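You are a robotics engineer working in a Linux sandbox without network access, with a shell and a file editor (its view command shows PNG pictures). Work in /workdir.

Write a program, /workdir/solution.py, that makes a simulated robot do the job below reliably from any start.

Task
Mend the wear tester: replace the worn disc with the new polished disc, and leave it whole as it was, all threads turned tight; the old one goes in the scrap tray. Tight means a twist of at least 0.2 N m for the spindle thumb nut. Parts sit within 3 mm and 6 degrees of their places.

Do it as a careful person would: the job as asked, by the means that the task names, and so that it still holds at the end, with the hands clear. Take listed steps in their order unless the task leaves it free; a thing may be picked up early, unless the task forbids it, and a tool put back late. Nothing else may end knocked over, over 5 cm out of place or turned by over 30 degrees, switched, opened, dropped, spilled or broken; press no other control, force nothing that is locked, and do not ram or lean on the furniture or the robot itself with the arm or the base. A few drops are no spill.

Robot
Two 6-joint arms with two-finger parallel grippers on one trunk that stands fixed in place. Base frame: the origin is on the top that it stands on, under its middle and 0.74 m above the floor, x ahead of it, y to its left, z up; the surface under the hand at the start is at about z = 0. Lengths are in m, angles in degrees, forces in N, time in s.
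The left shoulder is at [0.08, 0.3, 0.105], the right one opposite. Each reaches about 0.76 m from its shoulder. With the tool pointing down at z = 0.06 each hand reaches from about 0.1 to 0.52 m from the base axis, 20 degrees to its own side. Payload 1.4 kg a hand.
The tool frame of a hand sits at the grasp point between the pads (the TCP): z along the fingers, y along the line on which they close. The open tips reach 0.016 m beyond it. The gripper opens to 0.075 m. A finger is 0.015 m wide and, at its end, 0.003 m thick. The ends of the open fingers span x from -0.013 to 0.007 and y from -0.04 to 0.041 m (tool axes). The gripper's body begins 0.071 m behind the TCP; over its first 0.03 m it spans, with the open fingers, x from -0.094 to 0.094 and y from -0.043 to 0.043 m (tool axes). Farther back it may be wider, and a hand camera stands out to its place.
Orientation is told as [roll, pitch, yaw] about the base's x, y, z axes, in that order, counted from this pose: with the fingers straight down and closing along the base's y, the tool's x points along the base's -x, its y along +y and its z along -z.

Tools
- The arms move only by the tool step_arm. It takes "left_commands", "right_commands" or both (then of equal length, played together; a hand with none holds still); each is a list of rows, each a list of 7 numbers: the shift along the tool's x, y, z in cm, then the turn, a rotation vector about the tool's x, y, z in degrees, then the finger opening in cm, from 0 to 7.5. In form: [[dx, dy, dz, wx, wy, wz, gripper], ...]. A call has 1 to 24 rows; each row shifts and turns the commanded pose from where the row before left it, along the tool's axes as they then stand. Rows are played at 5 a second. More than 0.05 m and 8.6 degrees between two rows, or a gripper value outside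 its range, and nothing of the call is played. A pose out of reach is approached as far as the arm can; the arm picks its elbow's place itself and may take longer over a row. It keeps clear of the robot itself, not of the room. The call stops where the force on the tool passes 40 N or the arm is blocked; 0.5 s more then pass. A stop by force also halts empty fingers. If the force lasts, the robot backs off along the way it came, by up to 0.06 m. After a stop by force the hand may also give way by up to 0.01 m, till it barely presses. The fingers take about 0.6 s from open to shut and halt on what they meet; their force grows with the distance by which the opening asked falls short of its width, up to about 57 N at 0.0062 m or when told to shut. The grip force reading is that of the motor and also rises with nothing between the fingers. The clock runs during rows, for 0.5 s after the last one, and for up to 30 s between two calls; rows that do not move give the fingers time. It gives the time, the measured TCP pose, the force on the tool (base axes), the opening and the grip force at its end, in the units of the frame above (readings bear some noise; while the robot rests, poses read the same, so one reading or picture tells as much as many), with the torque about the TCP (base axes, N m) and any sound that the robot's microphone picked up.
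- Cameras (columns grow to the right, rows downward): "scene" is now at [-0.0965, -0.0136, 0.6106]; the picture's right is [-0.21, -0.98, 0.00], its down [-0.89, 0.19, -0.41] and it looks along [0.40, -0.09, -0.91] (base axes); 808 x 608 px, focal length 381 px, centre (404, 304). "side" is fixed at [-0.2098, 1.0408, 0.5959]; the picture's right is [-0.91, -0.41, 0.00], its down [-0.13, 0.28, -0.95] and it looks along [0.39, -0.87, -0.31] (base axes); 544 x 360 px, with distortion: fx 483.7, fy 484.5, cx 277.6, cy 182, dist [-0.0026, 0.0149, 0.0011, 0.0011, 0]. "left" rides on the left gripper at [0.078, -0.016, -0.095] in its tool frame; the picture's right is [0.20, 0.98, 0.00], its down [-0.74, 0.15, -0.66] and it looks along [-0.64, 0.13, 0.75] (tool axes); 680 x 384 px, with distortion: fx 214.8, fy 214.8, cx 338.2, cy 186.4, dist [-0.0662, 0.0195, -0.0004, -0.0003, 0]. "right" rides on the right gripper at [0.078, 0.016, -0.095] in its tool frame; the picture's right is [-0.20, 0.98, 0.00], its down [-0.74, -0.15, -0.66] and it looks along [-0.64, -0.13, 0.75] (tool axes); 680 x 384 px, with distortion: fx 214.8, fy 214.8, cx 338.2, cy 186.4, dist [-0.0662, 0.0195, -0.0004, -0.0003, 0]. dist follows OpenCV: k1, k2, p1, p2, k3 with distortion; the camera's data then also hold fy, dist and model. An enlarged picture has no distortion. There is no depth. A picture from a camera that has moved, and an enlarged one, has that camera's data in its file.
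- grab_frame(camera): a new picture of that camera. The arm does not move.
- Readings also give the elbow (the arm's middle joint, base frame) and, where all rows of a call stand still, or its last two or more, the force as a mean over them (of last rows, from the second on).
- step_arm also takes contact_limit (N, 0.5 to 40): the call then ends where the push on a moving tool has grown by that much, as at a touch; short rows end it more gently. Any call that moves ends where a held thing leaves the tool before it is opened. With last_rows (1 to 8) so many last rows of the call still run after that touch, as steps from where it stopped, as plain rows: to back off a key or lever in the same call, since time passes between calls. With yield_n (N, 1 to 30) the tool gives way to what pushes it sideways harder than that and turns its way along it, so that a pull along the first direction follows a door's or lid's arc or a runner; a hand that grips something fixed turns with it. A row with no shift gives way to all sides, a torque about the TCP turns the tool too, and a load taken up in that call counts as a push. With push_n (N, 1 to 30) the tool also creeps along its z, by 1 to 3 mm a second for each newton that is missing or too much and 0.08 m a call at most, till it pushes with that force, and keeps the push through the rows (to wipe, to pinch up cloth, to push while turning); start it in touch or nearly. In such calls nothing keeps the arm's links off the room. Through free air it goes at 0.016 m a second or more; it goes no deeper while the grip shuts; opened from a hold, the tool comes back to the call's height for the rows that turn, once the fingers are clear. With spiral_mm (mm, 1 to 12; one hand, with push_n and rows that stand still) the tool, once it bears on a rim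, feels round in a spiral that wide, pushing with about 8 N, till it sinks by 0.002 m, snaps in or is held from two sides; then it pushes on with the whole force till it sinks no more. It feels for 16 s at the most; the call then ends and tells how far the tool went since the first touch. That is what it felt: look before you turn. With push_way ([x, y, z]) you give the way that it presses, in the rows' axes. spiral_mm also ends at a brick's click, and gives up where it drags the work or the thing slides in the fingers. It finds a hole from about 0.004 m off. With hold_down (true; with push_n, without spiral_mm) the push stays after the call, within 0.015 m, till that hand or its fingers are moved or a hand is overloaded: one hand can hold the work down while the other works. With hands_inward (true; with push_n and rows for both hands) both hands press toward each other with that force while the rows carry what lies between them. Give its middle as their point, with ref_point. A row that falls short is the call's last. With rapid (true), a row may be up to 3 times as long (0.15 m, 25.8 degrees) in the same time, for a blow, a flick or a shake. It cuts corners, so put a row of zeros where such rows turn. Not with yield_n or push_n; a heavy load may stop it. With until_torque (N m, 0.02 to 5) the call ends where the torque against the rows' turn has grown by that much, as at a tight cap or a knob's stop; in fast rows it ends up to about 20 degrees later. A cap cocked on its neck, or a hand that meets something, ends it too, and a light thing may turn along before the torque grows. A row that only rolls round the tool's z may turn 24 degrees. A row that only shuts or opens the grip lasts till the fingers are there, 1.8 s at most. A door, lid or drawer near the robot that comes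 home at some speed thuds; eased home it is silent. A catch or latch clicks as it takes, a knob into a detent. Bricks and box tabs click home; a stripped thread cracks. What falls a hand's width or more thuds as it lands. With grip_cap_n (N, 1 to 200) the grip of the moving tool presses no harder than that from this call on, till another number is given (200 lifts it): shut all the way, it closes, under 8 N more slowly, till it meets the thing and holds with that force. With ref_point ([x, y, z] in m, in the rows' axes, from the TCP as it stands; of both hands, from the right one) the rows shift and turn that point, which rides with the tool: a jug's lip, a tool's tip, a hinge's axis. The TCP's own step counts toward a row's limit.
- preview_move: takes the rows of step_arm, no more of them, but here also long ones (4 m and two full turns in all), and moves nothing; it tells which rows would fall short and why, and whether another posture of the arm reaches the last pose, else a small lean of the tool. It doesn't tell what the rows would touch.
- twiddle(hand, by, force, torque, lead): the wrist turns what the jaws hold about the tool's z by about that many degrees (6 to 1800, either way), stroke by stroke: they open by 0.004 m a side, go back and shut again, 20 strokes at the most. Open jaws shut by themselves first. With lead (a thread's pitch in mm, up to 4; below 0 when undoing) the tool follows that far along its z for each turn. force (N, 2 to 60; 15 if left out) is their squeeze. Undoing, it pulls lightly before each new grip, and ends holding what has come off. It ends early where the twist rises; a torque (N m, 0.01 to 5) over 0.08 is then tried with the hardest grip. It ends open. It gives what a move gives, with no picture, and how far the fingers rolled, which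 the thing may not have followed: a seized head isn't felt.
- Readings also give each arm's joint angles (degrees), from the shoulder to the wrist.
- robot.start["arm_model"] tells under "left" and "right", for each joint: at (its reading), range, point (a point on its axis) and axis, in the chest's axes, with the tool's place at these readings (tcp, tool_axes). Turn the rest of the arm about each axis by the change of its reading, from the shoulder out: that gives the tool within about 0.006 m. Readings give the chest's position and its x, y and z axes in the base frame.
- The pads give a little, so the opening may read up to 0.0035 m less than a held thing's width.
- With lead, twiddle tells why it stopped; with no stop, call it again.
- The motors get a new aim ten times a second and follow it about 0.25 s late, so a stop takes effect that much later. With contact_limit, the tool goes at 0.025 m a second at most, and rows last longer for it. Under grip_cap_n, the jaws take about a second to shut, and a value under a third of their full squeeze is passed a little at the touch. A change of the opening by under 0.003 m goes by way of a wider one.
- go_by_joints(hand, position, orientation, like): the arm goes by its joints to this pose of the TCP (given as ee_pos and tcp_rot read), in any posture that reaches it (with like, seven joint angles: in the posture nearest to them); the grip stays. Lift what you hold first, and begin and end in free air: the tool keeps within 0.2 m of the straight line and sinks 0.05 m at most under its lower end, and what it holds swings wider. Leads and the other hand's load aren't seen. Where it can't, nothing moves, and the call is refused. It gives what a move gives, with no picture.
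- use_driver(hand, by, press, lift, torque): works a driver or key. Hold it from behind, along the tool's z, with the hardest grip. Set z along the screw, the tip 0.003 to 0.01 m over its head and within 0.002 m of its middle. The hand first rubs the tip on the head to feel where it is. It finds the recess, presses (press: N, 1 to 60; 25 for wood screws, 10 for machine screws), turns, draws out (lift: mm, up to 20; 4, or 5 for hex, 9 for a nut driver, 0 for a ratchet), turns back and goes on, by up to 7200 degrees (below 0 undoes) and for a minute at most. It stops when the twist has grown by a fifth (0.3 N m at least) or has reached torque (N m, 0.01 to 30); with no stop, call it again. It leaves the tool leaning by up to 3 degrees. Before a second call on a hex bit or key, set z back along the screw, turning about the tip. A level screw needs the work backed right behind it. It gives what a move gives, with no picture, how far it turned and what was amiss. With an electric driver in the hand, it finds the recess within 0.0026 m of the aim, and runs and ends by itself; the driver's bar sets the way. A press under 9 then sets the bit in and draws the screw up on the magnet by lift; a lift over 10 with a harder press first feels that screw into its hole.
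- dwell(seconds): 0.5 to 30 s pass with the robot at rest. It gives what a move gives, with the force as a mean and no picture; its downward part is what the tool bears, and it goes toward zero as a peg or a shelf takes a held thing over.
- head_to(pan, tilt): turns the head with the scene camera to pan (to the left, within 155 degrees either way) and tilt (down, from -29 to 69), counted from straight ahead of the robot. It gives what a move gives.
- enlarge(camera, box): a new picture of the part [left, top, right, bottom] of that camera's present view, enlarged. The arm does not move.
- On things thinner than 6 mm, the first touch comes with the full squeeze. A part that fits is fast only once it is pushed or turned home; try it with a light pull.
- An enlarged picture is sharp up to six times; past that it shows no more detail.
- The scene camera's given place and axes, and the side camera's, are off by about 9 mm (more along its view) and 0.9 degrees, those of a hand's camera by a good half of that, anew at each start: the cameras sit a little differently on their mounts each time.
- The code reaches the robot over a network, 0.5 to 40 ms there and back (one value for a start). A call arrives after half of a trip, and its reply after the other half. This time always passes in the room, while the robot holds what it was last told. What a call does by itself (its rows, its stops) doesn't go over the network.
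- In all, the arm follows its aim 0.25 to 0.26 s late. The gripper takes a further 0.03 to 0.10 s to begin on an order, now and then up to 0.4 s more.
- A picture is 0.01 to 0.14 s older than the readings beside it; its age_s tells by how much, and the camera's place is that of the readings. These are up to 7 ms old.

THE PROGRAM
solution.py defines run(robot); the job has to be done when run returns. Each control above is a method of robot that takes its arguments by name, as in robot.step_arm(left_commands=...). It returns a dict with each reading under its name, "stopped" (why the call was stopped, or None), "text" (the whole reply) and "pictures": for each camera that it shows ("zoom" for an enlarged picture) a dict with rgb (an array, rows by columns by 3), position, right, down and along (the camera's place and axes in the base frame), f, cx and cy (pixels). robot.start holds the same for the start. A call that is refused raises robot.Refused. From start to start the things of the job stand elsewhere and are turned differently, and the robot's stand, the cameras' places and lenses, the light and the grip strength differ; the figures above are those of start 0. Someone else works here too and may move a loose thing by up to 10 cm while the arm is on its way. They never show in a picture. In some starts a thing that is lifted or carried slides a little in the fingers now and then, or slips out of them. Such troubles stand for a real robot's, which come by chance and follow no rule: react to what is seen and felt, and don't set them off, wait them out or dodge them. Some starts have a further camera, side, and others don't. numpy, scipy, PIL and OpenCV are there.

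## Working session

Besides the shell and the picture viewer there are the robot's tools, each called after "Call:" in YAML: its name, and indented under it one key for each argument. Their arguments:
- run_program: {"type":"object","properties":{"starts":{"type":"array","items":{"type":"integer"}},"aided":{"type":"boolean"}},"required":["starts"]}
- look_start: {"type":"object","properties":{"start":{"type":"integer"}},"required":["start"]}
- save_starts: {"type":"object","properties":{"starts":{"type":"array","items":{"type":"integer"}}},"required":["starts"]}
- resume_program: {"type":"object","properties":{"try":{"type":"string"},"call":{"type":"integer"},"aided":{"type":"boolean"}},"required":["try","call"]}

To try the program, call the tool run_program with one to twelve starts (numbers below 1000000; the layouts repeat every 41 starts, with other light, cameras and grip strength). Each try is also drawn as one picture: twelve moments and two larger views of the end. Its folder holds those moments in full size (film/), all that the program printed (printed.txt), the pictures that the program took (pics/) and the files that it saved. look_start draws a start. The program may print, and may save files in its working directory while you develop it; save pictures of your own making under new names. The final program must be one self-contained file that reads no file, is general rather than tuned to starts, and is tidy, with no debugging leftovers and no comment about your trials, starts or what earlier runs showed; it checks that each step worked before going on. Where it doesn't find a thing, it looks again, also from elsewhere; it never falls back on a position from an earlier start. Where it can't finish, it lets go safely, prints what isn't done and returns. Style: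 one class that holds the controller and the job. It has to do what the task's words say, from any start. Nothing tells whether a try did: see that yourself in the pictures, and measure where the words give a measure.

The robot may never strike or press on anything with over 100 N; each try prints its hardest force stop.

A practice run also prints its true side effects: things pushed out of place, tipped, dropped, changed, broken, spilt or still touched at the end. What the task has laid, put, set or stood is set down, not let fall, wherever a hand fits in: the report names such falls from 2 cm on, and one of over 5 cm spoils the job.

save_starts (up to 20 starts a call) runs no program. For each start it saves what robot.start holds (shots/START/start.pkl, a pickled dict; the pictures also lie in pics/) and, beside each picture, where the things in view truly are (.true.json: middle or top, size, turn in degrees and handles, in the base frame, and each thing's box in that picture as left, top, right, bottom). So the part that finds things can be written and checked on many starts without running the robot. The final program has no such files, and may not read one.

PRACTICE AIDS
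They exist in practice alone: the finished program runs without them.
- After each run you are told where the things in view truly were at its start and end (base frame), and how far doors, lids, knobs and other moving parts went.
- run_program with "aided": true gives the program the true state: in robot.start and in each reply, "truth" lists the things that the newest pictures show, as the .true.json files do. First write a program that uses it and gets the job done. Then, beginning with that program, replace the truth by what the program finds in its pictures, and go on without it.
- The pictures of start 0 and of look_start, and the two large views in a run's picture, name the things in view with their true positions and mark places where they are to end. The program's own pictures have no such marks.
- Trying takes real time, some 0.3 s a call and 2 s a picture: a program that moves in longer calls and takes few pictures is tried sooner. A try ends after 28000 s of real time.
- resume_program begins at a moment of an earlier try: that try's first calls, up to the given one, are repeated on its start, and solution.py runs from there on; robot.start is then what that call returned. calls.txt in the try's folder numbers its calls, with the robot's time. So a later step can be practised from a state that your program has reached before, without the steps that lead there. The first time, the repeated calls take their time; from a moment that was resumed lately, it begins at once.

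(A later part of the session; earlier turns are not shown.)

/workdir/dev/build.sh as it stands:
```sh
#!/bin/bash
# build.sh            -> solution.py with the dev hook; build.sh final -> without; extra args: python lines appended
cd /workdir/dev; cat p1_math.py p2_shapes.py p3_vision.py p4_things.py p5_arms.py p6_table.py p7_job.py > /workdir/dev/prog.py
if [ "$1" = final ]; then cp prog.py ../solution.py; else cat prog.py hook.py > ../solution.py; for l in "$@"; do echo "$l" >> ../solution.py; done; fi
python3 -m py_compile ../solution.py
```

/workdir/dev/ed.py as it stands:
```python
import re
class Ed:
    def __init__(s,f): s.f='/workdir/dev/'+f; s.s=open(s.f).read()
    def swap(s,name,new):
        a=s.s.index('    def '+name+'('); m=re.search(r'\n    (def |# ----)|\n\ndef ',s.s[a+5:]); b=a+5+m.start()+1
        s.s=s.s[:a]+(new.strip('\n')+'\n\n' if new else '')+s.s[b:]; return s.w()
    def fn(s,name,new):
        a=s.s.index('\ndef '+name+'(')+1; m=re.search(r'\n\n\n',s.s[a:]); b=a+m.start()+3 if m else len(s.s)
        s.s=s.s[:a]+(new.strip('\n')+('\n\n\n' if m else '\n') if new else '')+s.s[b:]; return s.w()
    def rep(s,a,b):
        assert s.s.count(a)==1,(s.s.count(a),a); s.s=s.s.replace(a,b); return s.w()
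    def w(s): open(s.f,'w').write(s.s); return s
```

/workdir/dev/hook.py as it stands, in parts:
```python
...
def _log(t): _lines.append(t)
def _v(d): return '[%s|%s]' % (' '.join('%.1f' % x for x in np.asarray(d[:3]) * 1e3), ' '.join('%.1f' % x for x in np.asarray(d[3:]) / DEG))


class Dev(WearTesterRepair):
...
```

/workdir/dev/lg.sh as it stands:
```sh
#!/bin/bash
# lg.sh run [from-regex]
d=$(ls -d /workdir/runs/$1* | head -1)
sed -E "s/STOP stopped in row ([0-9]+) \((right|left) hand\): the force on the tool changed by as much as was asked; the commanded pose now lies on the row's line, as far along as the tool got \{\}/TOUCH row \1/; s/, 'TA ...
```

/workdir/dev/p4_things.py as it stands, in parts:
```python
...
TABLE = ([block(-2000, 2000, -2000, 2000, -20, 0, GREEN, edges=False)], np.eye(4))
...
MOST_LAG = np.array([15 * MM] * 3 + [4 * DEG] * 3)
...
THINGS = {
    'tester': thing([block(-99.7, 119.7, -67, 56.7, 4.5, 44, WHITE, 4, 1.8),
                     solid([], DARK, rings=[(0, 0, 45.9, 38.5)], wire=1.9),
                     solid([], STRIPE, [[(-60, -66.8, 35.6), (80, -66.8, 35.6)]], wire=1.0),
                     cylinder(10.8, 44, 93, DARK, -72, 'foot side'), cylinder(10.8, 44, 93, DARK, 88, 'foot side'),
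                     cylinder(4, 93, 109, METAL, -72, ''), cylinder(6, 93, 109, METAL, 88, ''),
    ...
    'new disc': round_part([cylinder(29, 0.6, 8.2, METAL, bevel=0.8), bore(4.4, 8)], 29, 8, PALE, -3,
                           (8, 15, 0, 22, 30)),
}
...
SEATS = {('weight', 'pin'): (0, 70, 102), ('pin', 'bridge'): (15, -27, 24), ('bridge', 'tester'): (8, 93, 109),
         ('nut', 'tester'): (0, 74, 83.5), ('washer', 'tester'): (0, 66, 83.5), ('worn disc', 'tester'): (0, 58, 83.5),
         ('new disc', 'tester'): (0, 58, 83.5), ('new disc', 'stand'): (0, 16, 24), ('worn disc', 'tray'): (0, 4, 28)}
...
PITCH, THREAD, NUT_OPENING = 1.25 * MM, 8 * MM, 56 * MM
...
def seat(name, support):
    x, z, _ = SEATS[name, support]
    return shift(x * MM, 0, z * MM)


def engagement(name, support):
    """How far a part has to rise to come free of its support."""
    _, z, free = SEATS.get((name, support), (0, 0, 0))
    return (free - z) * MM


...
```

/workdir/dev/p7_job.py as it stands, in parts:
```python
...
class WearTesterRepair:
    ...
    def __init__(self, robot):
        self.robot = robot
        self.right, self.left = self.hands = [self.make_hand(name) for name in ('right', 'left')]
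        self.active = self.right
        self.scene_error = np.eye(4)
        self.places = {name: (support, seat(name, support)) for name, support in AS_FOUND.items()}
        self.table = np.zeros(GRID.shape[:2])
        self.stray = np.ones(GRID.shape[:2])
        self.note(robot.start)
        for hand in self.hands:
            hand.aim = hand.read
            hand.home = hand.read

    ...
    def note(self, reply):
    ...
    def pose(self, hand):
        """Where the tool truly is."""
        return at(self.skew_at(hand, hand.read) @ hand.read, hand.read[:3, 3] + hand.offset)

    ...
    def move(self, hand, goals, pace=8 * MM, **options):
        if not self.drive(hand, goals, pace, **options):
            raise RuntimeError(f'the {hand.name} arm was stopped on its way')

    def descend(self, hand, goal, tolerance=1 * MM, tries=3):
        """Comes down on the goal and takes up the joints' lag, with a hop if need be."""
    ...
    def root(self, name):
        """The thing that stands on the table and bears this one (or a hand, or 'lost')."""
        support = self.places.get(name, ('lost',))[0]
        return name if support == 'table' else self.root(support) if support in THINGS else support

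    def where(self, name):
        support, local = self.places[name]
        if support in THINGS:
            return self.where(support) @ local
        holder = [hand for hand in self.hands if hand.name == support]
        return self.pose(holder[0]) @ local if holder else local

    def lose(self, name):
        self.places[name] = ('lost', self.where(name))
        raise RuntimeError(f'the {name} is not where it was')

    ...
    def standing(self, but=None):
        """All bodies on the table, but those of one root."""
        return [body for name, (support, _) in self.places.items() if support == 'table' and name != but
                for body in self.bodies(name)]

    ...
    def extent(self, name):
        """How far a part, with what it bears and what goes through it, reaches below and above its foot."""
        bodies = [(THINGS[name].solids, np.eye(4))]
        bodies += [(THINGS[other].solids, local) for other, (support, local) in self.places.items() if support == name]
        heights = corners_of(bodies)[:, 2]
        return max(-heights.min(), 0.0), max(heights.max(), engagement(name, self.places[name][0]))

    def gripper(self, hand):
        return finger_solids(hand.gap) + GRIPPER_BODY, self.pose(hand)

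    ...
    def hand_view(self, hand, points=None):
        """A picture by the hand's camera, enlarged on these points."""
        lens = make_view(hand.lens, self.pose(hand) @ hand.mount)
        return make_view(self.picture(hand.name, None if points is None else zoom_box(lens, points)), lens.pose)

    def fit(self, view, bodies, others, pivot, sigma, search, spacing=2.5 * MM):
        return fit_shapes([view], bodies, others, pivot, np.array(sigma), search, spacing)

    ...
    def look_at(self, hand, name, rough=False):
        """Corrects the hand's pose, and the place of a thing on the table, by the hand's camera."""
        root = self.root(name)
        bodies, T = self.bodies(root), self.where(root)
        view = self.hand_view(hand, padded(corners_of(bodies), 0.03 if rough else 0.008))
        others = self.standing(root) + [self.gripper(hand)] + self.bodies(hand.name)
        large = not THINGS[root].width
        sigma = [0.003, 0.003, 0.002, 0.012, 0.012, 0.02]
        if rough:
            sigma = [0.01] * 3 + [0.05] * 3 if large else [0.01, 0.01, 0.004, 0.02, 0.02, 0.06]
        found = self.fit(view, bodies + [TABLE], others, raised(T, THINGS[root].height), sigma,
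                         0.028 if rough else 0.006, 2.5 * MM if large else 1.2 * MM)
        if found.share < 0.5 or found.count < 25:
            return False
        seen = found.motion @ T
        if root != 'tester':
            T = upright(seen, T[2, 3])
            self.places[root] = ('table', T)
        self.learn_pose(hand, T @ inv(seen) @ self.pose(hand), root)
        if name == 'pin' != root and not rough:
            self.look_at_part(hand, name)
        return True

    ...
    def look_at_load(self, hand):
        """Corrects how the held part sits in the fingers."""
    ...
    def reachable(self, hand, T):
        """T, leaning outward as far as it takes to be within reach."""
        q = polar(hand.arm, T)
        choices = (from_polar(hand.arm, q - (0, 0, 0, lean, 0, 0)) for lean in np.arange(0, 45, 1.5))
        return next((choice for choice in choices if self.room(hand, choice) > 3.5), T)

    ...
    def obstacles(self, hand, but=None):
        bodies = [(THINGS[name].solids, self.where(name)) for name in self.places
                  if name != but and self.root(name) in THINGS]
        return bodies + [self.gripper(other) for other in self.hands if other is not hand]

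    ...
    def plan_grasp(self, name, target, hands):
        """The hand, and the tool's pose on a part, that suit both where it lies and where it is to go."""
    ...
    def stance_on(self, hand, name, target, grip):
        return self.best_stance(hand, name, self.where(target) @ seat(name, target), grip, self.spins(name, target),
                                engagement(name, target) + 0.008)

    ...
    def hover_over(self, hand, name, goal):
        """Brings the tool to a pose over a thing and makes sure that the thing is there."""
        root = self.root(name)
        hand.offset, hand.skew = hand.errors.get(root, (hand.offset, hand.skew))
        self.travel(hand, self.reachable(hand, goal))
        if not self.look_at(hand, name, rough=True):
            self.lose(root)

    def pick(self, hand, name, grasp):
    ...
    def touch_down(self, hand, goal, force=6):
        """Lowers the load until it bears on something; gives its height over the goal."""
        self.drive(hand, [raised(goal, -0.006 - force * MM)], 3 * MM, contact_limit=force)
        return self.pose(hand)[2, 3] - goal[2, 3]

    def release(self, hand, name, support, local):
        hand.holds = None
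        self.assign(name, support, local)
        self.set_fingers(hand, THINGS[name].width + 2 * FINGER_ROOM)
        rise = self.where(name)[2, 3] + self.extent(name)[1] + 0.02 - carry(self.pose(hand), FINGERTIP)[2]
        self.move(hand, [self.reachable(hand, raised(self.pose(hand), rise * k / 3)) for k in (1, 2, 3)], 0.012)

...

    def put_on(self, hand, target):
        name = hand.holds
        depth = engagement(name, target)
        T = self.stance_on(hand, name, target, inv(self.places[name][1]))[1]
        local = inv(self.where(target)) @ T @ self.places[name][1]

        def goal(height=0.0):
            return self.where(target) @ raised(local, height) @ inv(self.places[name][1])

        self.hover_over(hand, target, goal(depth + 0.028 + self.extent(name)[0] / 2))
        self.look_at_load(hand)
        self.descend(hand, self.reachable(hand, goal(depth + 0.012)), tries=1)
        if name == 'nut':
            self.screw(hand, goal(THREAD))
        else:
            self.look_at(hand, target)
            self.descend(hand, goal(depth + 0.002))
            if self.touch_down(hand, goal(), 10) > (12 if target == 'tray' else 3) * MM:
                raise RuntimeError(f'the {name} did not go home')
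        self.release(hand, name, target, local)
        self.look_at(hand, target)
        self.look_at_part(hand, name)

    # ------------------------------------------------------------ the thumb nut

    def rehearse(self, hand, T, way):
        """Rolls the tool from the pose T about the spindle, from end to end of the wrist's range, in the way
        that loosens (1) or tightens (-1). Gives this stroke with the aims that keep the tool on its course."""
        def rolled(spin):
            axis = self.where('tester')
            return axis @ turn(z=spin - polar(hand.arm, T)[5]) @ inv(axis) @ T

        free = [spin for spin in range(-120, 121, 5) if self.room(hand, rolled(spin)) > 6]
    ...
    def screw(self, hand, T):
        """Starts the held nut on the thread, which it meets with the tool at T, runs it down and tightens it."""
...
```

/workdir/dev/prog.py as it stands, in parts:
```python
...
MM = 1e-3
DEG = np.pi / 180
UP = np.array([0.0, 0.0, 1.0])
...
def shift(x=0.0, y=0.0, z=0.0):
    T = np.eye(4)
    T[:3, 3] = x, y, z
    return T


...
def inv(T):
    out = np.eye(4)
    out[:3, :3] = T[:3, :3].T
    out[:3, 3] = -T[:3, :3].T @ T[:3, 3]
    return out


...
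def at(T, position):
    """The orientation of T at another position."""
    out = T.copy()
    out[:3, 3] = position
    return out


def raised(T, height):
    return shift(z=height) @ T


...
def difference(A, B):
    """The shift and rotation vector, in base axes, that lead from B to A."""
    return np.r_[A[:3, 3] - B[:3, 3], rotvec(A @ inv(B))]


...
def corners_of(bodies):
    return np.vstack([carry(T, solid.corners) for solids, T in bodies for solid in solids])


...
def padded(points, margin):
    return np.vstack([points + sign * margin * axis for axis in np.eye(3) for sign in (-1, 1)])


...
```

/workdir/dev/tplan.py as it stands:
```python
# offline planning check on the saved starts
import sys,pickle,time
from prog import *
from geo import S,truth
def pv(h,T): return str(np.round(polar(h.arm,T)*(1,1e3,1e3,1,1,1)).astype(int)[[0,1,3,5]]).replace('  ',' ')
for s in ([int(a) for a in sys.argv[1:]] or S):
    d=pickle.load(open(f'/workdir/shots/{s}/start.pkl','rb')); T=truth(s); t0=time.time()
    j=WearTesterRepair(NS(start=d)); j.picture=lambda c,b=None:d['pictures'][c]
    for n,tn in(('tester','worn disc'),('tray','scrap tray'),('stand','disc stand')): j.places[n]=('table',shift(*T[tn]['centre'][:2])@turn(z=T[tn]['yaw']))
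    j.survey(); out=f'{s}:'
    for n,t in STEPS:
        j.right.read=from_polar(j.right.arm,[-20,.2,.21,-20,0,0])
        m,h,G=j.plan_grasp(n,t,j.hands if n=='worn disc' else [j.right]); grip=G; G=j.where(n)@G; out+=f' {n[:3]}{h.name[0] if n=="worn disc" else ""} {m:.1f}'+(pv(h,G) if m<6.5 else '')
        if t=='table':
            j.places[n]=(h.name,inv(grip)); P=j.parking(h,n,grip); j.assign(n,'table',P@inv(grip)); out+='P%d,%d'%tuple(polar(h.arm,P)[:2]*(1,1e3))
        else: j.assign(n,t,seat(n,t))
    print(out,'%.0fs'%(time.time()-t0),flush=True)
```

View /workdir/dev/m.png

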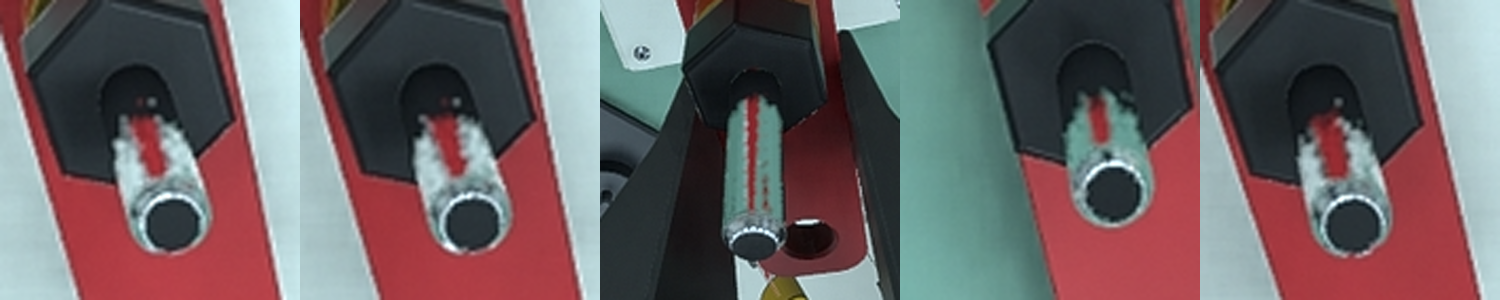

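```bash
cd /workdir/dev; cat > /tmp/e.py <<'EOF'
import sys; sys.path.insert(0,'/workdir/dev')
from ed import Ed
e=Ed('p7_job.py')
e.rep("""        if name == 'pin' != root and not rough:
            self.look_at_part(hand, name)
""","")
e.swap('look_at_part','''
    def look_at_part(self, hand, name, pivot, sigma):
        """Where the hand's camera sees a part that is thought to sit on its support, or None."""
        T = self.where(name)
        bodies = [(THINGS[name].solids, T)]
        view = self.hand_view(hand, padded(corners_of(bodies), 0.008))
        others = [body for body in self.standing() if body[0] is not THINGS[name].solids]
        found = self.fit(view, bodies, others + [self.gripper(hand), TABLE], pivot, sigma, 0.005, 1.2 * MM)
        return found.motion @ T if found.share > 0.4 and found.count > 20 else None

    def check_seat(self, hand, name):
        """Makes sure that a part sits where it was put; notes how the bridge's pin leans."""
        self.look_at(hand, name)
        T = self.where(name)
        seen = self.look_at_part(hand, name, T, [0.001, 0.001, 0.002, 0.015, 0.015, 0.01])
        if seen is None:
            self.lose(name)
        if name == 'bridge':
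            bush = T @ shift(SEATS['pin', 'bridge'][0] * MM, 0, 12 * MM)
            seen = self.look_at_part(hand, 'pin', bush, [0.0002, 0.0002, 0.0002, 0.02, 0.02, 0.2])
            if seen is not None:
                self.places['pin'] = ('bridge', inv(T) @ seen)
''')
e.rep("""        self.look_at(hand, target)
        self.look_at_part(hand, name)
""","""        if target != 'tray':
            self.check_seat(hand, name)
""")
e.rep("""                  if name != but and self.root(name) in THINGS]""","""                  if but not in (name, self.places[name][0]) and self.root(name) in THINGS]""")
e.w()
EOF
python3 /tmp/e.py
cat > x_sp.py <<'EOF'

def _tr(s):
    t = s.robot.truth
    return ' '.join(f"{n[:6]} {t[n]['centre']} {t[n]['tilt']}" for n in ('wear pin', 'pin weight'))
_run = Dev.run
def run2(self, steps):
    hand = self.right
    self.places['bridge'] = ('tester', seat('bridge', 'tester')); self.check_seat(hand, 'bridge')
    _log(f"pin {_v(difference(self.places['pin'][1], seat('pin', 'bridge')))}")
    _, hand, grasp = self.plan_grasp('weight', 'pin', [hand]); self.pick(hand, 'weight', grasp)
    name, target = 'weight', 'pin'; depth = engagement(name, target)
    T = self.stance_on(hand, name, target, inv(self.places[name][1]))[1]
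    local = inv(self.where(target)) @ T @ self.places[name][1]
    def goal(height=0.0): return self.where(target) @ raised(local, height) @ inv(self.places[name][1])
    for off in ((0, 0), (4, 0), (-3, 3), (0, -5)):
        self.hover_over(hand, target, goal(depth + 0.028)); self.look_at_load(hand)
        self.descend(hand, self.reachable(hand, goal(depth + 0.012)), tries=1); self.look_at(hand, target)
        O = shift(off[0] * MM, off[1] * MM)
        self.descend(hand, O @ goal(depth + 0.002)); self.look_at(hand, target); _log('ABOVE ' + _tr(self))
        high = self.touch_down(hand, O @ goal(), 10); t0 = self.robot.t
        if high > 3 * MM:
            way = hand.read[:3, :3].T @ -UP
            rep = self.note(self.robot.step_arm(right_commands=[[0] * 7] * 2, push_n=8, spiral_mm=7, push_way=[float(v) for v in way]))
            hand.aim, hand.trim = hand.read, np.zeros(6)
            self.look_at(hand, target)
            _log(f'SPIRAL {self.robot.t - t0:.1f}s off{_v(difference(self.pose(hand), goal()))} {_tr(self)} | ' + ' '.join(l for l in rep['text'].splitlines() if not l.startswith(('left', 'right_', 'chest', 'head')))[:400])
        self.move(hand, [raised(self.pose(hand), goal(depth + 0.015)[2, 3] - self.pose(hand)[2, 3])], 6 * MM)
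Dev.run = run2
EOF
./build.sh "$(cat x_sp.py)" "RESUME='/workdir/runs/018_start9/state_339.pkl'"
```

```text
(no output)
```

Call:
resume_program:
  try: "runs/018_start9"
  call: 339
  aided: true

```text
start 9: the program ran to its end; ended at 638 s after 59 calls; force stops 0; side effects: wear weight is still touched; wear weight does not stay where it was left; picture: runs/019_start9/film.png
truly, at the start (base frame, m): wear tester base middle [0.264, -0.103, 0.055], turned -43.0 degrees; polished disc middle [0.338, -0.317, 0.02], turned -95.0 degrees; clamp washer middle [0.26, -0.093, 0.07], turned -43.0 degrees; pin bridge middle [0.266, -0.098, 0.105], turned -43.0 degrees; wear pin middle [0.277, -0.109, 0.117], turned -43.0 degrees; pin weight middle [0.277, -0.109, 0.148], turned -43.0 degrees; spindle thumb nut middle [0.26, -0.093, 0.081], turned -43.0 degrees; worn disc middle [0.26, -0.093, 0.062], turned -43.0 degrees; scrap tray floor top [0.336, 0.168, 0.004], turned -88.0 degrees; disc stand middle [0.338, -0.317, 0.012], turned -95.0 degrees; scrap tray middle [0.336, 0.168, 0.014], turned -88.0 degrees; leaflet middle [0.525, -0.438, 0.133], turned -85.0 degrees
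truly, at the end (base frame, m): wear tester base middle [0.264, -0.103, 0.055], turned -43.0 degrees; polished disc middle [0.26, -0.093, 0.062], turned -104.0 degrees; clamp washer middle [0.26, -0.093, 0.07], turned -64.0 degrees; pin bridge middle [0.266, -0.098, 0.106], turned -43.0 degrees; wear pin middle [0.278, -0.107, 0.117], turned -49.0 degrees; pin weight middle [0.274, -0.126, 0.177], turned -50.0 degrees; spindle thumb nut middle [0.26, -0.093, 0.081], turned 112.0 degrees; worn disc middle [0.337, 0.169, 0.008], turned 2.0 degrees; scrap tray floor top [0.336, 0.168, 0.004], turned -88.0 degrees; scrap tray middle [0.336, 0.168, 0.014], turned -88.0 degrees; disc stand middle [0.336, -0.317, 0.012], turned -95.0 degrees; leaflet middle [0.525, -0.438, 0.133], turned -85.0 degrees
calls 398 t 637.9 cpu 6
```

```bash
cd /workdir/dev; W=520 ./lg.sh 019 | grep -v "fingers\|back miss\|fit.*look_at \|travel\|look_at_load" | sed 's/ trim.*//'
```

```text
  #341 fit1 look_at_part ['bridge'] d[1.4 0.1 -0.5|0.1 1.3 -0.0] share 0.90 n 253
  #342 fit2 look_at_part ['pin'] d[0.2 -0.2 -0.0|-0.0 -0.3 2.5] share 0.79 n 117
pin [0.4 -0.2 -0.0|-0.0 -0.3 2.5]
  plan merit 8.6 right [-30 308  20 -20   0   0]
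  #346 descend z 42.4 calls 1 miss[0.2 -0.3 0.5|-0.1 0.0 -0.0]
  #350 descend z 20.4 calls 3 miss[-0.3 -0.4 -3.4|0.4 0.3 0.0]
  #358 descend z 203.9 calls 1 miss[-1.6 -1.9 -0.3|0.3 -0.5 -0.0]
  #360 descend z 193.9 calls 1 miss[0.4 0.0 -0.5|0.2 0.1 0.1]
ABOVE wear p [0.276, -0.109, 0.117] 0 pin we [0.276, -0.109, 0.182] 1
  #362 {lim: 10} TOUCH row 18 F[-2.9, -2.7, -3.3] M[0.0, -0.01, -0.07] gap 0.0473
  #362 touch high -0.2 off[-1.4 -1.4 -0.2|1.5 -1.8 -0.2]
  #367 descend z 203.9 calls 1 miss[0.0 -0.7 -0.9|0.5 -0.2 -0.2]
  #370 descend z 193.9 calls 2 miss[0.3 0.4 1.0|-0.2 0.0 0.1]
ABOVE wear p [0.276, -0.109, 0.117] 3 pin we [0.28, -0.11, 0.181] 0
  #372 {lim: 10} TOUCH row 8 F[-1.7, -1.0, -0.6] M[0.0, -0.03, 0.01] gap 0.0473
  #372 touch high 31.7 off[2.8 1.2 31.7|1.9 -2.1 -0.3]
  #373 step_arm {'push_n': 8, 'spiral_mm': 7, 'push_way': [0.36812455268467803, 0.016226837127550936, 0.9296348764259775]} STOP None {'the right tool went since the first touch': [-0.0028, 0.0017, -0.0007]} F[0.6, -4.8, 7.7] M[0.05, -0.07, -0.01] gap 0.0473
SPIRAL 17.1s off[-0.5 -1.6 33.6|5.7 -10.2 -1.6] wear p [0.277, -0.107, 0.117] 6 pin we [0.282, -0.106, 0.18] 10 | time_s: 597.5 right joints allow a turn about the tool's z of: [120.0, -130.0] the right tool went since the first touch: [-0.0028, 0.0017, -0.0007]
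  #379 descend z 204.0 calls 1 miss[4.1 -0.6 16.1|0.8 -2.4 -0.3]
  #383 descend z 194.0 calls 3 miss[-0.0 0.4 12.4|0.6 -2.2 0.2]
ABOVE wear p [0.275, -0.108, 0.125] 3 pin we [0.274, -0.107, 0.169] 3
  #385 {lim: 10} TOUCH row 14 F[-0.6, -0.7, -1.3] M[-0.04, -0.04, -0.01] gap 0.0473
  #385 touch high -0.3 off[1.5 -2.8 -0.3|0.3 -0.7 -0.3]
  #390 descend z 203.9 calls 1 miss[0.5 -0.2 1.2|-0.2 -0.7 -0.4]
  #393 descend z 193.9 calls 2 miss[-0.2 0.6 0.4|-0.0 0.2 0.2]
ABOVE wear p [0.275, -0.109, 0.117] 3 pin we [0.276, -0.115, 0.182] 0
  #395 {lim: 10} TOUCH row 7 F[-2.2, -0.7, -1.6] M[0.05, -0.04, -0.05] gap 0.0473
  #395 touch high 31.5 off[4.2 0.7 31.5|1.9 -2.2 -0.1]
  #396 step_arm {'push_n': 8, 'spiral_mm': 7, 'push_way': [0.3697467572738294, 0.021079540583729267, 0.928893421472166]} STOP None {'the right tool went since the first touch': [0.002, -0.0038, -0.0029]} F[2.8, 2.1, 6.0] M[0.24, -0.03, 0.01] gap 0.0473
SPIRAL 17.1s off[-0.8 -15.3 30.6|10.6 -8.9 0.7] wear p [0.278, -0.107, 0.117] 9 pin we [0.283, -0.116, 0.178] 10 | time_s: 636.4 right joints allow a turn about the tool's z of: [120.0, -120.0] the right tool went since the first touch: [0.002, -0.0038, -0.0029]
```

```bash
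cd /workdir/dev
cat > /tmp/e.py <<'EOF'
import sys; sys.path.insert(0,'/workdir/dev')
from ed import Ed
e=Ed('p7_job.py')
e.swap('check_seat','''
    def check_seat(self, hand, name):
        """Makes sure that a part sits where it was put."""
        self.look_at(hand, name)
        if self.look_at_part(hand, name, self.where(name), [0.001, 0.001, 0.002, 0.015, 0.015, 0.01]) is None:
            self.lose(name)
        if name == 'bridge':
            self.look_at_pin(hand)

    def look_at_pin(self, hand):
        """Notes how the pin leans in its bush."""
        bush = self.where('bridge') @ shift(SEATS['pin', 'bridge'][0] * MM, 0, 12 * MM)
        seen = self.look_at_part(hand, 'pin', bush, [0.0002, 0.0002, 0.0002, 0.02, 0.02, 0.2])
        self.pin_known = seen is not None
        if self.pin_known:
            self.places['pin'] = ('bridge', inv(self.where('bridge')) @ seen)
''')
e.rep("        self.active = self.right\n","        self.active = self.right\n        self.pin_known = False\n")
e.swap('descend','''
    def descend(self, hand, goal, tolerance=1 * MM, tries=3, height_counts=True):
        """Comes down on the goal and takes up the joints' lag, at the last with a hop."""
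        lags = []
        for attempt in range(tries):
            lags.append(np.clip(difference(hand.aim, hand.read), -MOST_LAG, MOST_LAG))
            hand.trim = lags[-1] if attempt < 2 else np.r_[(lags[1] + lags[-1])[:2] / 2, lags[1][2:]]
            self.move(hand, [raised(goal, 10 * MM)] * (attempt > 1) + [goal], 6 * MM)
            miss = difference(goal, self.pose(hand))
            if np.linalg.norm(miss * (1, 1, 0.7 if height_counts else 0.2, 0.05, 0.05, 0.05)) < tolerance:
                break
            if np.linalg.norm(miss[3:]) < 0.6 * DEG:
                goal = at(self.pose(hand), goal[:3, 3])
        return miss
''')
e.swap('put_on','''
    def put_on(self, hand, target):
        name = hand.holds
        depth = engagement(name, target)
        T = self.stance_on(hand, name, target, inv(self.places[name][1]))[1]
        local = inv(self.where(target)) @ T @ self.places[name][1]

        def goal(height=0.0):
            return self.where(target) @ raised(local, height) @ inv(self.places[name][1])

        hover = depth + 0.028 + self.extent(name)[0] / 2
        if target == 'pin' and not self.pin_known:
            self.hover_over(hand, target, goal(hover) @ shift(-0.025))
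            self.look_at_pin(hand)
        self.hover_over(hand, target, goal(hover))
        self.look_at_load(hand)
        self.descend(hand, self.reachable(hand, goal(depth + 0.012)), tries=1)
        if name == 'nut':
            self.screw(hand, goal(THREAD))
        else:
            self.look_at(hand, target)
            self.descend(hand, goal(depth + 0.003), height_counts=False)
            self.pin_known = False
            high = self.touch_down(hand, goal(), 6)
            if 2 * MM < high < depth - 3 * MM and target != 'tray':
                high = self.touch_down(hand, goal(), 12)
            if high > (12 if target == 'tray' else 3) * MM:
                raise RuntimeError(f'the {name} did not go home')
        self.release(hand, name, target, local)
        if target != 'tray':
            self.check_seat(hand, name)
''')
e.w()
EOF
python3 /tmp/e.py; ./build.sh; (python3 tplan.py $(seq 0 13) $(seq 15 19) > /tmp/tp1.txt 2>&1 &  python3 tplan.py $(seq 20 39) > /tmp/tp2.txt 2>&1; wait); cat /tmp/tp1.txt /tmp/tp2.txt | sed -E 's/ (wei|nut|was|new) [78]\.[0-9]//g; s/P-?[0-9]+,[0-9]+//g' | cut -c1-220
```

```text
0: bri 8.3 worr 5.8[ 37 256 -10  9] new 6.6 bri 8.3 6s
1: bri 6.6 worr 5.8[ 40 340 -8 -35] bri 6.6 5s
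2: bri 7.8 worr 5.1[ 31 313 -23 19] bri 7.8 5s
3: bri 7.8 worr 5.8[ 34 346 -8 38] bri 7.8 4s
4: bri 8.4 worl 5.3[-62 383 -10 -6] bri 8.3 5s
5: bri 8.4 worl 5.3[-62 408 -10 -10] bri 8.3 5s
6: bri 6.8 worr 5.5[ 30 341 -14 33] new -18.3[ 3 118  0 62] bri 6.8 4s
7: bri 8.2 worl 5.3[-60 351 -8 -39] bri 8.2 5s
8: bri 8.2 worr 5.8[ 36 338 -10 10] bri 8.2 4s
9: bri 7.2 worl 5.3[-63 439 -10  0] bri 7.2 5s
10: bri 6.9 worl 5.0[-55 482 -16 23] bri 6.9 4s
11: bri 8.2 worr 5.8[ 35 238 -9 21] bri 8.2 5s
12: bri 8.2 worr 5.8[ 52 339 -10 10] bri 8.2 6s
13: bri 8.4 worr 5.8[ 34 241 -10  0] new 5.8[-29 142  0 64] bri 8.4 5s
15: bri 8.1 worr 5.5[ 42 336 -17 -5] bri 8.0 5s
16: bri 7.9 worl 5.3[-56 336 -10 -2] bri 7.9 6s
17: bri 8.4 worl 5.3[-68 438 -10  0] bri 8.4 5s
18: bri 7.6 worr 5.8[ 38 303 -7 49] bri 5.9[ 47 193  0 58] 5s
19: bri 7.1 worl 5.0[-60 466 -15 -28] bri 7.1 5s
20: bri 8.0 worl 5.3[-64 318 -10 -4] bri 8.0 6s
21: bri 8.2 worr 5.5[ 35 302 -17  1] bri 8.2 5s
22: bri 8.2 worl 5.3[-73 417 -10  4] bri 8.2 4s
23: bri 6.7 nut 6.9 worr 5.1[ 37 370 -22 22] nut 6.9 bri 6.7 5s
24: bri 7.9 worl 5.3[-61 458 -10  0] bri 7.9 5s
25: bri 8.1 worl 5.3[-58 398 -10  0] bri 7.8 5s
26: bri 8.2 worl 5.3[-54 432 -10 -9] bri 7.8 5s
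27: bri 7.9 worr 5.5[ 45 272 -16 21] bri 7.9 4s
28: bri 7.9 worr 5.8[ 24 275 -9 -18] bri 7.9 5s
29: bri 8.2 worr 5.8[ 25 301 -10  5] bri 8.2 4s
30: bri 8.4 worr 5.8[ 50 296 -10  1] bri 6.3[-89 195  0 29] 5s
31: bri 7.8 worr 5.5[ 50 340 -16 16] bri 7.8 5s
32: bri 7.6 worr 5.8[ 37 344 -7 42] bri 7.6 6s
33: bri 8.3 worr 5.5[ 37 329 -15 -28] bri 8.3 5s
34: bri 7.6 worr 5.5[ 45 238 -13 -42] bri 7.6 5s
35: bri 7.2 worr 5.1[ 39 236 -19 38] bri 7.2 5s
36: bri 7.3 worr 5.5[ 44 284 -13 38] bri 7.3 5s
37: bri 6.7 worr 5.5[ 60 310 -12 45] bri 6.7 4s
38: bri 8.3 worl 5.3[-62 371 -10  5] bri 8.3 5s
39: bri 8.3 worr 5.5[ 66 289 -17 -12] new 2.3[ 38 132  0 -61] bri 8.3 3s
```

```bash
cd /workdir/dev; sed -i 's/(8, 15, 0, 22, 30)),/(8, 15, 0, 22, -10, -20, -30)),/' p4_things.py; ./build.sh; python3 tplan.py 6 39 13 | sed -E 's/ (wei|nut|was) [78]\.[0-9]//g; s/P-?[0-9]+,[0-9]+//g'
```

```text
6: bri 6.8 worr 5.5[ 30 341 -14 33] new 4.0[ 0 120  9 -63] bri 6.8 3s
39: bri 8.3 worr 5.5[ 66 289 -17 -12] new 4.5[ 35 135 12 -65] bri 8.3 3s
13: bri 8.4 worr 5.8[ 34 241 -10  0] new 6.5[-33 144 10 -69] bri 8.4 3s
```

Call:
run_program:
  starts: [1,6,10,23]
  aided: true

```text
start 1: the program ran to its end; ended at 279 s after 195 calls; force stops 0; side effects: wear old is still touched; picture: runs/020_start1/film.png
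truly, at the start (base frame, m): wear tester base middle [0.325, -0.092, 0.055], turned -45.0 degrees; polished disc middle [0.428, -0.313, 0.02], turned -25.0 degrees; clamp washer middle [0.322, -0.081, 0.07], turned -45.0 degrees; pin bridge middle [0.327, -0.087, 0.105], turned -45.0 degrees; wear pin middle [0.338, -0.098, 0.117], turned -45.0 degrees; pin weight middle [0.338, -0.098, 0.148], turned -45.0 degrees; spindle thumb nut middle [0.322, -0.081, 0.081], turned -45.0 degrees; worn disc middle [0.322, -0.081, 0.062], turned -45.0 degrees; scrap tray floor top [0.227, 0.103, 0.004], turned -35.0 degrees; disc stand middle [0.428, -0.313, 0.012], turned -25.0 degrees; scrap tray middle [0.227, 0.103, 0.014], turned -35.0 degrees; leaflet middle [0.665, -0.106, 0.133], turned -45.0 degrees
truly, at the end (base frame, m): wear tester base middle [0.325, -0.092, 0.055], turned -45.0 degrees; polished disc middle [0.428, -0.313, 0.02], turned -25.0 degrees; clamp washer middle [0.24, -0.19, 0.004], turned -56.0 degrees; pin bridge middle [0.257, -0.337, 0.012], turned -35.0 degrees; wear pin middle [0.271, -0.346, 0.051], turned -35.0 degrees; pin weight middle [0.306, -0.275, 0.012], turned -40.0 degrees; spindle thumb nut middle [0.166, -0.119, 0.008], turned 5.0 degrees; worn disc middle [0.233, 0.11, 0.027], turned 14.0 degrees; scrap tray floor top [0.227, 0.103, 0.004], turned -35.0 degrees; scrap tray middle [0.227, 0.103, 0.014], turned -35.0 degrees
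Setback: the worn disc did not go home
Setback: the worn disc did not go home
Setback: the worn disc did not go home
Setback: the worn disc did not go home
Setback: the worn disc did not go home
RuntimeError: too many setbacks
calls 195 t 279.3 cpu 20

start 6: the program ran to its end; ended at 95 s after 131 calls; force stops 0; side effects: none; picture: runs/020_start6/film.png
truly, at the start (base frame, m): wear tester base middle [0.354, -0.135, 0.055], turned -75.0 degrees; polished disc middle [0.177, -0.295, 0.02], turned -115.0 degrees; clamp washer middle [0.356, -0.124, 0.07], turned -75.0 degrees; pin bridge middle [0.358, -0.132, 0.105], turned -75.0 degrees; wear pin middle [0.362, -0.146, 0.117], turned -75.0 degrees; pin weight middle [0.362, -0.146, 0.148], turned -75.0 degrees; spindle thumb nut middle [0.356, -0.124, 0.081], turned -75.0 degrees; worn disc middle [0.356, -0.124, 0.062], turned -75.0 degrees; scrap tray floor top [0.257, 0.151, 0.004], turned -76.0 degrees; leaflet middle [0.561, -0.366, 0.133], turned -91.0 degrees; scrap tray middle [0.257, 0.151, 0.014], turned -76.0 degrees; disc stand middle [0.177, -0.295, 0.012], turned -115.0 degrees
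truly, at the end (base frame, m): wear tester base middle [0.354, -0.135, 0.055], turned -75.0 degrees; polished disc middle [0.177, -0.295, 0.02], turned -115.0 degrees; clamp washer middle [0.356, -0.124, 0.07], turned -75.0 degrees; pin bridge middle [0.359, -0.132, 0.105], turned -75.0 degrees; wear pin middle [0.362, -0.147, 0.117], turned -77.0 degrees; pin weight middle [0.361, -0.148, 0.148], turned -84.0 degrees; spindle thumb nut middle [0.356, -0.124, 0.081], turned -75.0 degrees; worn disc middle [0.356, -0.124, 0.062], turned -75.0 degrees; scrap tray floor top [0.257, 0.151, 0.004], turned -76.0 degrees; scrap tray middle [0.257, 0.151, 0.014], turned -76.0 degrees; disc stand middle [0.177, -0.295, 0.012], turned -115.0 degrees
Setback: the weight slipped out of the fingers
Setback: the weight is nowhere to be seen
Setback: the weight is nowhere to be seen
solution.py:636: RuntimeWarning: invalid value encountered in power
  scores.append(cv2.filter2D(inside, -1, core / core.sum()) * cv2.filter2D(around, -1, ring / ring.sum()) ** 0.7)
Setback: the weight is nowhere to be seen
Setback: the weight is nowhere to be seen
RuntimeError: too many setbacks
calls 131 t 94.5 cpu 22

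start 10: the program ran to its end; ended at 569 s after 378 calls; force stops 0; side effects: none; picture: runs/020_start10/film.png
truly, at the start (base frame, m): wear tester base middle [0.339, -0.107, 0.055], turned -71.0 degrees; polished disc middle [0.333, -0.346, 0.02], turned -57.0 degrees; clamp washer middle [0.341, -0.096, 0.07], turned -71.0 degrees; pin bridge middle [0.343, -0.103, 0.105], turned -71.0 degrees; wear pin middle [0.348, -0.117, 0.117], turned -71.0 degrees; pin weight middle [0.348, -0.117, 0.148], turned -71.0 degrees; spindle thumb nut middle [0.341, -0.096, 0.081], turned -71.0 degrees; worn disc middle [0.341, -0.096, 0.062], turned -71.0 degrees; scrap tray floor top [0.389, 0.166, 0.004], turned -100.0 degrees; disc stand middle [0.333, -0.346, 0.012], turned -57.0 degrees; scrap tray middle [0.389, 0.166, 0.014], turned -100.0 degrees; leaflet middle [0.565, -0.39, 0.133], turned -95.0 degrees
truly, at the end (base frame, m): wear tester base middle [0.339, -0.107, 0.055], turned -71.0 degrees; polished disc middle [0.341, -0.096, 0.062], turned 39.0 degrees; clamp washer middle [0.34, -0.096, 0.07], turned -69.0 degrees; pin bridge middle [0.343, -0.103, 0.105], turned -71.0 degrees; wear pin middle [0.347, -0.118, 0.117], turned -67.0 degrees; pin weight middle [0.347, -0.12, 0.148], turned -64.0 degrees; spindle thumb nut middle [0.341, -0.096, 0.081], turned 74.0 degrees; worn disc middle [0.39, 0.166, 0.008], turned -60.0 degrees; scrap tray floor top [0.389, 0.166, 0.004], turned -100.0 degrees; scrap tray middle [0.389, 0.166, 0.014], turned -100.0 degrees; disc stand middle [0.332, -0.345, 0.012], turned -57.0 degrees; leaflet middle [0.565, -0.39, 0.133], turned -95.0 degrees
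Setback: the bridge did not go home
Setback: the weight did not go home
calls 378 t 569.2 cpu 34

start 23: the program ran to its end; ended at 311 s after 202 calls; force stops 0; side effects: wear old is still touched; picture: runs/020_start23/film.png
truly, at the start (base frame, m): wear tester base middle [0.357, -0.085, 0.055], turned -80.0 degrees; polished disc middle [0.211, -0.221, 0.02], turned -96.0 degrees; clamp washer middle [0.36, -0.074, 0.07], turned -80.0 degrees; pin bridge middle [0.362, -0.082, 0.105], turned -80.0 degrees; wear pin middle [0.364, -0.097, 0.117], turned -80.0 degrees; pin weight middle [0.364, -0.097, 0.148], turned -80.0 degrees; spindle thumb nut middle [0.36, -0.074, 0.081], turned -80.0 degrees; worn disc middle [0.36, -0.074, 0.062], turned -80.0 degrees; scrap tray floor top [0.321, 0.173, 0.004], turned -103.0 degrees; scrap tray middle [0.321, 0.173, 0.014], turned -103.0 degrees; leaflet middle [0.508, -0.436, 0.133], turned -89.0 degrees; disc stand middle [0.211, -0.221, 0.012], turned -96.0 degrees
truly, at the end (base frame, m): wear tester base middle [0.357, -0.085, 0.055], turned -80.0 degrees; polished disc middle [0.211, -0.221, 0.02], turned -96.0 degrees; clamp washer middle [0.163, -0.564, 0.004], turned 170.0 degrees; pin bridge middle [0.069, -0.583, 0.012], turned 90.0 degrees; wear pin middle [0.07, -0.568, 0.051], turned 90.0 degrees; pin weight middle [0.341, -0.326, 0.012], turned -114.0 degrees; spindle thumb nut middle [0.204, -0.101, 0.008], turned -36.0 degrees; worn disc middle [0.321, 0.172, 0.029], turned -72.0 degrees; scrap tray floor top [0.321, 0.173, 0.004], turned -103.0 degrees; scrap tray middle [0.321, 0.173, 0.014], turned -103.0 degrees; disc stand middle [0.211, -0.221, 0.012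], turned -96.0 degrees
Setback: the worn disc did not go home
Setback: the worn disc did not go home
Setback: the worn disc did not go home
Setback: the worn disc did not go home
Setback: the worn disc did not go home
RuntimeError: too many setbacks
calls 202 t 311.5 cpu 25
```

```bash
ls /workdir/runs | tail -n 5
```

```text
019_start9
020_start1
020_start10
020_start23
020_start6
```

```bash
cd /workdir/dev; W=170 ./lg.sh 020_start1/ "worn disc ->" | grep -v "fingers" | sed 's/ trim[^]]*]//' | head -n 22; echo; W=170 ./lg.sh 020_start23 "worn disc ->" | grep -v "fingers\|fit" | sed 's/ trim[^]]*]//' | head -n 11; echo; W=200 ./lg.sh 020_start6 "weight ->" | head -n 16; echo; W=170 ./lg.sh 020_start10 "bridge -> tester" | grep -v "fingers" | sed 's/ trim[^]]*]//'
```

```text
== worn disc -> tray #149 t=251.8
  plan merit 5.1 right [ 37 361  74 -22   9  21]
  #151 travel right [ 37 361 124 -22   9  21] cpu 0.9
  #153 descend z 87.0 calls 1 miss[-1.7 -1.4 -2.2|-0.0 0.2 -0.1] F[0.3, -0.8, 0.2]
  #155 descend z 74.5 calls 1 miss[0.3 0.6 0.9|0.1 -0.1 -0.1] F[0.3, 0.5, 0.8]
  #159 travel right [ 62 532  71 -25   2   4] cpu 0.1
  #162 descend z 54.2 calls 1 miss[-0.7 1.2 7.1|0.9 -0.2 0.0] F[0.9, 4.1, -0.4]
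  #165 descend z 45.2 calls 2 miss[-0.1 0.2 0.5|-0.0 -0.1 0.4] F[2.2, 3.2, -1.5]
  #166 {lim: 6} TOUCH row 2 F[-1.0, -2.5, -1.6] M[-0.02, -0.02, 0.05] gap 0.0562
  #166 touch high 20.0 off[-2.2 -4.0 20.0|-1.1 0.7 -0.4]
!! #166 the worn disc did not go home

== weight -> table #11 t=10.4
  plan merit 8.6 right [ 27 335 156 -20  -1  -2]
  #12 travel right [ 27 335 208 -20  -1  -2] cpu 0.0
  #13 fit17 look_at ['tester'] d[1.0 -0.1 0.4|0.2 0.1 -0.3] share 0.88 n 619
  #14 descend z 178.4 calls 1 miss[-0.6 -0.3 1.0|0.3 -0.0 0.1] trim[2.0 -1.0 -0.1|-0.1 -0.2 -0.4] F[3.7, 1.4, 3.2]
  #15 fit18 look_at ['tester'] d[-0.7 0.0 0.2|0.1 -0.1 -0.0] share 0.89 n 662
  #17 descend z 156.4 calls 2 miss[-0.5 0.5 -0.2|0.0 -0.0 -0.0] trim[-0.1 0.2 -0.3|0.2 -0.4 -0.0] F[2.9, 1.1, 2.2]
  #18 fingers 0 gap 47.1 force 55.6 F[-0.5, -0.8, -0.6]
  #19 step_arm {} STOP stopped in row 11 (right hand): the held thing left the tool; the commanded pose is now the measured one {} F[0.4, 0.0, -0.5] M[0.04, -0.02, 0.04] gap 0.0001
!! #19 the weight slipped out of the fingers
!! back off #19
  #20 fingers 56 gap 55.8 force 0.1 F[-0.1, 0.1, 0.8]
  #22 fit19 spot ['weight'] d[-10.7 -1.3 -1.1|-0.1 -0.0 -0.0] share 0.20 n 18
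  #22 fit20 spot ['weight'] d[-10.0 -0.6 -0.4|-0.0 -0.0 -0.0] share 0.14 n 13
  #22 fit21 spot ['weight'] d[2.1 8.6 -0.0|0.0 -0.0 -0.0] share 0.30 n 31
  #22 fit22 spot ['weight'] d[8.2 -10.9 3.8|0.0 -0.0 0.0] share 0.30 n 32

== bridge -> tester #310 t=475.3
  plan merit 6.8 right [-90 285  18 -10   0  -1]
  #312 travel right [-90 285 143 -10   0  -1] cpu 0.4
  #313 fit88 look_at ['bridge'] d[-0.0 2.9 0.4|-1.7 -0.8 -0.4] share 0.80 n 311
  #314 descend z 40.5 calls 1 miss[0.8 0.5 -3.6|0.4 -0.4 -0.2] F[0.2, 0.3, 0.5]
  #315 fit89 look_at ['bridge'] d[0.1 -4.0 -1.5|-0.2 0.3 0.2] share 0.81 n 312
  #318 descend z 18.5 calls 3 miss[-0.6 1.1 -0.5|0.1 -0.0 -0.0] F[0.1, 0.1, 2.1]
  #321 fit90 look_at_load ['bridge'] d[1.5 0.1 -0.3|0.1 -0.7 0.2] share 0.91 n 163
  #324 travel right [ 38 356 173  -6   9  72] cpu 0.2
  #325 fit91 look_at ['tester'] d[1.7 3.4 0.7|-0.2 -0.2 -0.2] share 0.87 n 214
  #326 fit92 look_at_load ['bridge'] d[0.2 0.1 -0.1|-0.1 -0.0 -0.0] share 0.85 n 151
  #327 descend z 139.9 calls 1 miss[1.3 -0.9 -0.1|-0.4 -0.2 -0.2] F[0.8, 0.0, -1.4]
  #328 fit93 look_at ['tester'] d[1.2 -0.1 -0.6|0.5 0.1 -0.3] share 0.90 n 238
  #330 descend z 130.9 calls 2 miss[0.0 0.3 1.8|0.4 -0.3 -0.0] F[1.1, 1.1, -3.3]
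  #331 {lim: 6} TOUCH row 3 F[0.2, 2.3, -0.3] M[0.03, -0.01, 0.0] gap 0.0275
  #331 touch high 13.3 off[-0.6 -0.1 13.3|-0.2 0.3 0.1]
!! #331 the bridge did not go home
!! back off #331
== bridge -> tester #332 t=517.4
  #333 travel right [ 38 356 173  -6   9  72] cpu 0.0
  #334 fit94 look_at ['tester'] d[-0.0 0.3 1.4|0.2 -0.2 0.1] share 0.82 n 226
  #335 fit95 look_at_load ['bridge'] d[0.2 0.1 -0.3|-0.1 0.0 -0.0] share 0.88 n 159
  #336 descend z 139.6 calls 1 miss[-0.6 1.1 -5.0|-0.2 0.4 0.2] F[2.9, 3.2, -0.3]
  #337 fit96 look_at ['tester'] d[-0.5 -0.6 -1.0|-0.2 0.3 0.1] share 0.89 n 248
  #339 descend z 130.6 calls 2 miss[-0.1 0.1 1.9|0.3 -0.3 0.0] F[1.5, 1.3, -1.0]
  #340 {lim: 6} TOUCH row 3 F[4.8, 4.1, 0.4] M[-0.03, 0.01, -0.05] gap 0.0275
  #340 touch high 10.2 off[0.3 -0.6 10.2|-0.4 0.1 -0.2]
  #341 {lim: 12} TOUCH row 11 F[-1.4, -0.9, -0.5] M[-0.06, 0.03, 0.01] gap 0.0275
  #341 touch high 0.7 off[-0.4 -0.5 0.7|0.9 -1.4 -0.2]
  #344 fit97 look_at ['tester'] d[-0.1 0.2 -0.1|-0.2 0.2 -0.3] share 0.67 n 366
  #345 fit98 look_at_part ['bridge'] d[-0.1 -0.2 -0.4|0.0 0.1 -0.1] share 0.85 n 197
  #346 fit99 look_at_part ['pin'] d[-0.2 0.0 -0.0|-0.1 0.2 3.9] share 0.64 n 97
== weight -> pin #346 t=530.8
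  plan merit 8.5 right [ 55 230  20 -17  10  29]
  #347 travel right [ 55 230  64 -17  10  29] cpu 0.0
  #348 fit100 look_at ['weight'] d[0.0 -0.4 -0.1|0.5 0.5 -0.0] share 0.87 n 187
  #349 descend z 42.4 calls 1 miss[0.9 1.0 1.1|0.5 -0.0 -0.0] F[0.2, -0.3, 0.3]
  #350 fit101 look_at ['weight'] d[0.2 -0.3 -0.4|-0.3 -0.0 0.0] share 0.84 n 182
  #351 descend z 20.4 calls 1 miss[0.4 0.1 -1.3|-0.1 0.3 0.0] F[-0.3, -0.1, 1.2]
  #354 fit102 look_at_load ['weight'] d[-1.2 -0.1 1.2|-0.7 0.1 0.3] share 0.78 n 149
  #355 travel right [ 32 340 217 -20   0   2] cpu 0.0
  #356 fit103 look_at ['tester'] d[0.4 -1.7 -1.4|-0.1 -0.1 -0.5] share 0.81 n 544
  #357 fit104 look_at_load ['weight'] d[0.3 0.2 -0.2|0.6 -0.5 -0.2] share 0.89 n 168
  #358 descend z 201.3 calls 1 miss[-1.9 0.3 0.8|0.4 -0.2 -0.0] F[1.7, 2.0, -0.8]
  #359 fit105 look_at ['tester'] d[-0.5 0.1 0.2|0.1 0.1 0.0] share 0.81 n 539
  #361 descend z 192.3 calls 2 miss[0.7 0.6 -0.7|-0.1 -0.1 -0.0] F[0.7, 0.6, -3.3]
  #362 {lim: 6} TOUCH row 2 F[0.3, 0.1, -2.2] M[-0.02, -0.02, 0.0] gap 0.0467
  #362 touch high 29.9 off[-2.9 -2.8 29.9|-0.8 1.2 -0.1]
!! #362 the weight did not go home
!! back off #362
== weight -> pin #363 t=552.6
  #364 travel right [ 32 364 226 -20   1   2] cpu 0.0
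  #365 fit106 look_at ['tester'] d[-0.5 -0.2 -0.0|0.3 -0.0 0.1] share 0.73 n 460
  #366 fit107 look_at_part ['pin'] d[0.3 -0.1 -0.1|3.0 1.4 3.7] share 0.67 n 100
  #367 travel right [ 32 334 217 -23   3   5] cpu 0.0
  #368 fit108 look_at ['tester'] d[0.7 0.2 -0.6|-0.4 -0.1 -0.3] share 0.82 n 562
  #369 fit109 look_at_load ['weight'] d[0.0 0.1 -0.1|0.2 -0.0 -0.1] share 0.91 n 171
  #370 descend z 200.6 calls 1 miss[-0.0 -0.2 0.3|-0.0 0.2 -0.0] F[2.3, 1.5, -1.3]
  #371 fit110 look_at ['tester'] d[-0.2 -0.1 0.0|0.1 0.1 -0.0] share 0.81 n 548
  #372 descend z 191.7 calls 1 miss[0.1 0.0 -1.3|-0.0 0.2 -0.0] F[1.9, 1.2, -1.9]
  #373 {lim: 6} TOUCH row 15 F[-0.9, 0.2, -1.7] M[-0.02, 0.0, 0.03] gap 0.0467
  #373 touch high 0.4 off[-1.0 -0.3 0.4|0.2 -0.6 0.1]
  #376 fit111 look_at ['tester'] d[-0.8 -0.5 -0.5|-0.1 0.2 0.5] share 0.78 n 549
  #377 fit112 look_at_part ['weight'] d[0.3 -1.0 1.5|0.1 0.2 -0.0] share 0.87 n 188
  #378 travel right [-20 200 210 -20   0   0] cpu 0.0sed: can't read /workdir/runs/020_start1/calls.txt/log.txt: Not a directory
```

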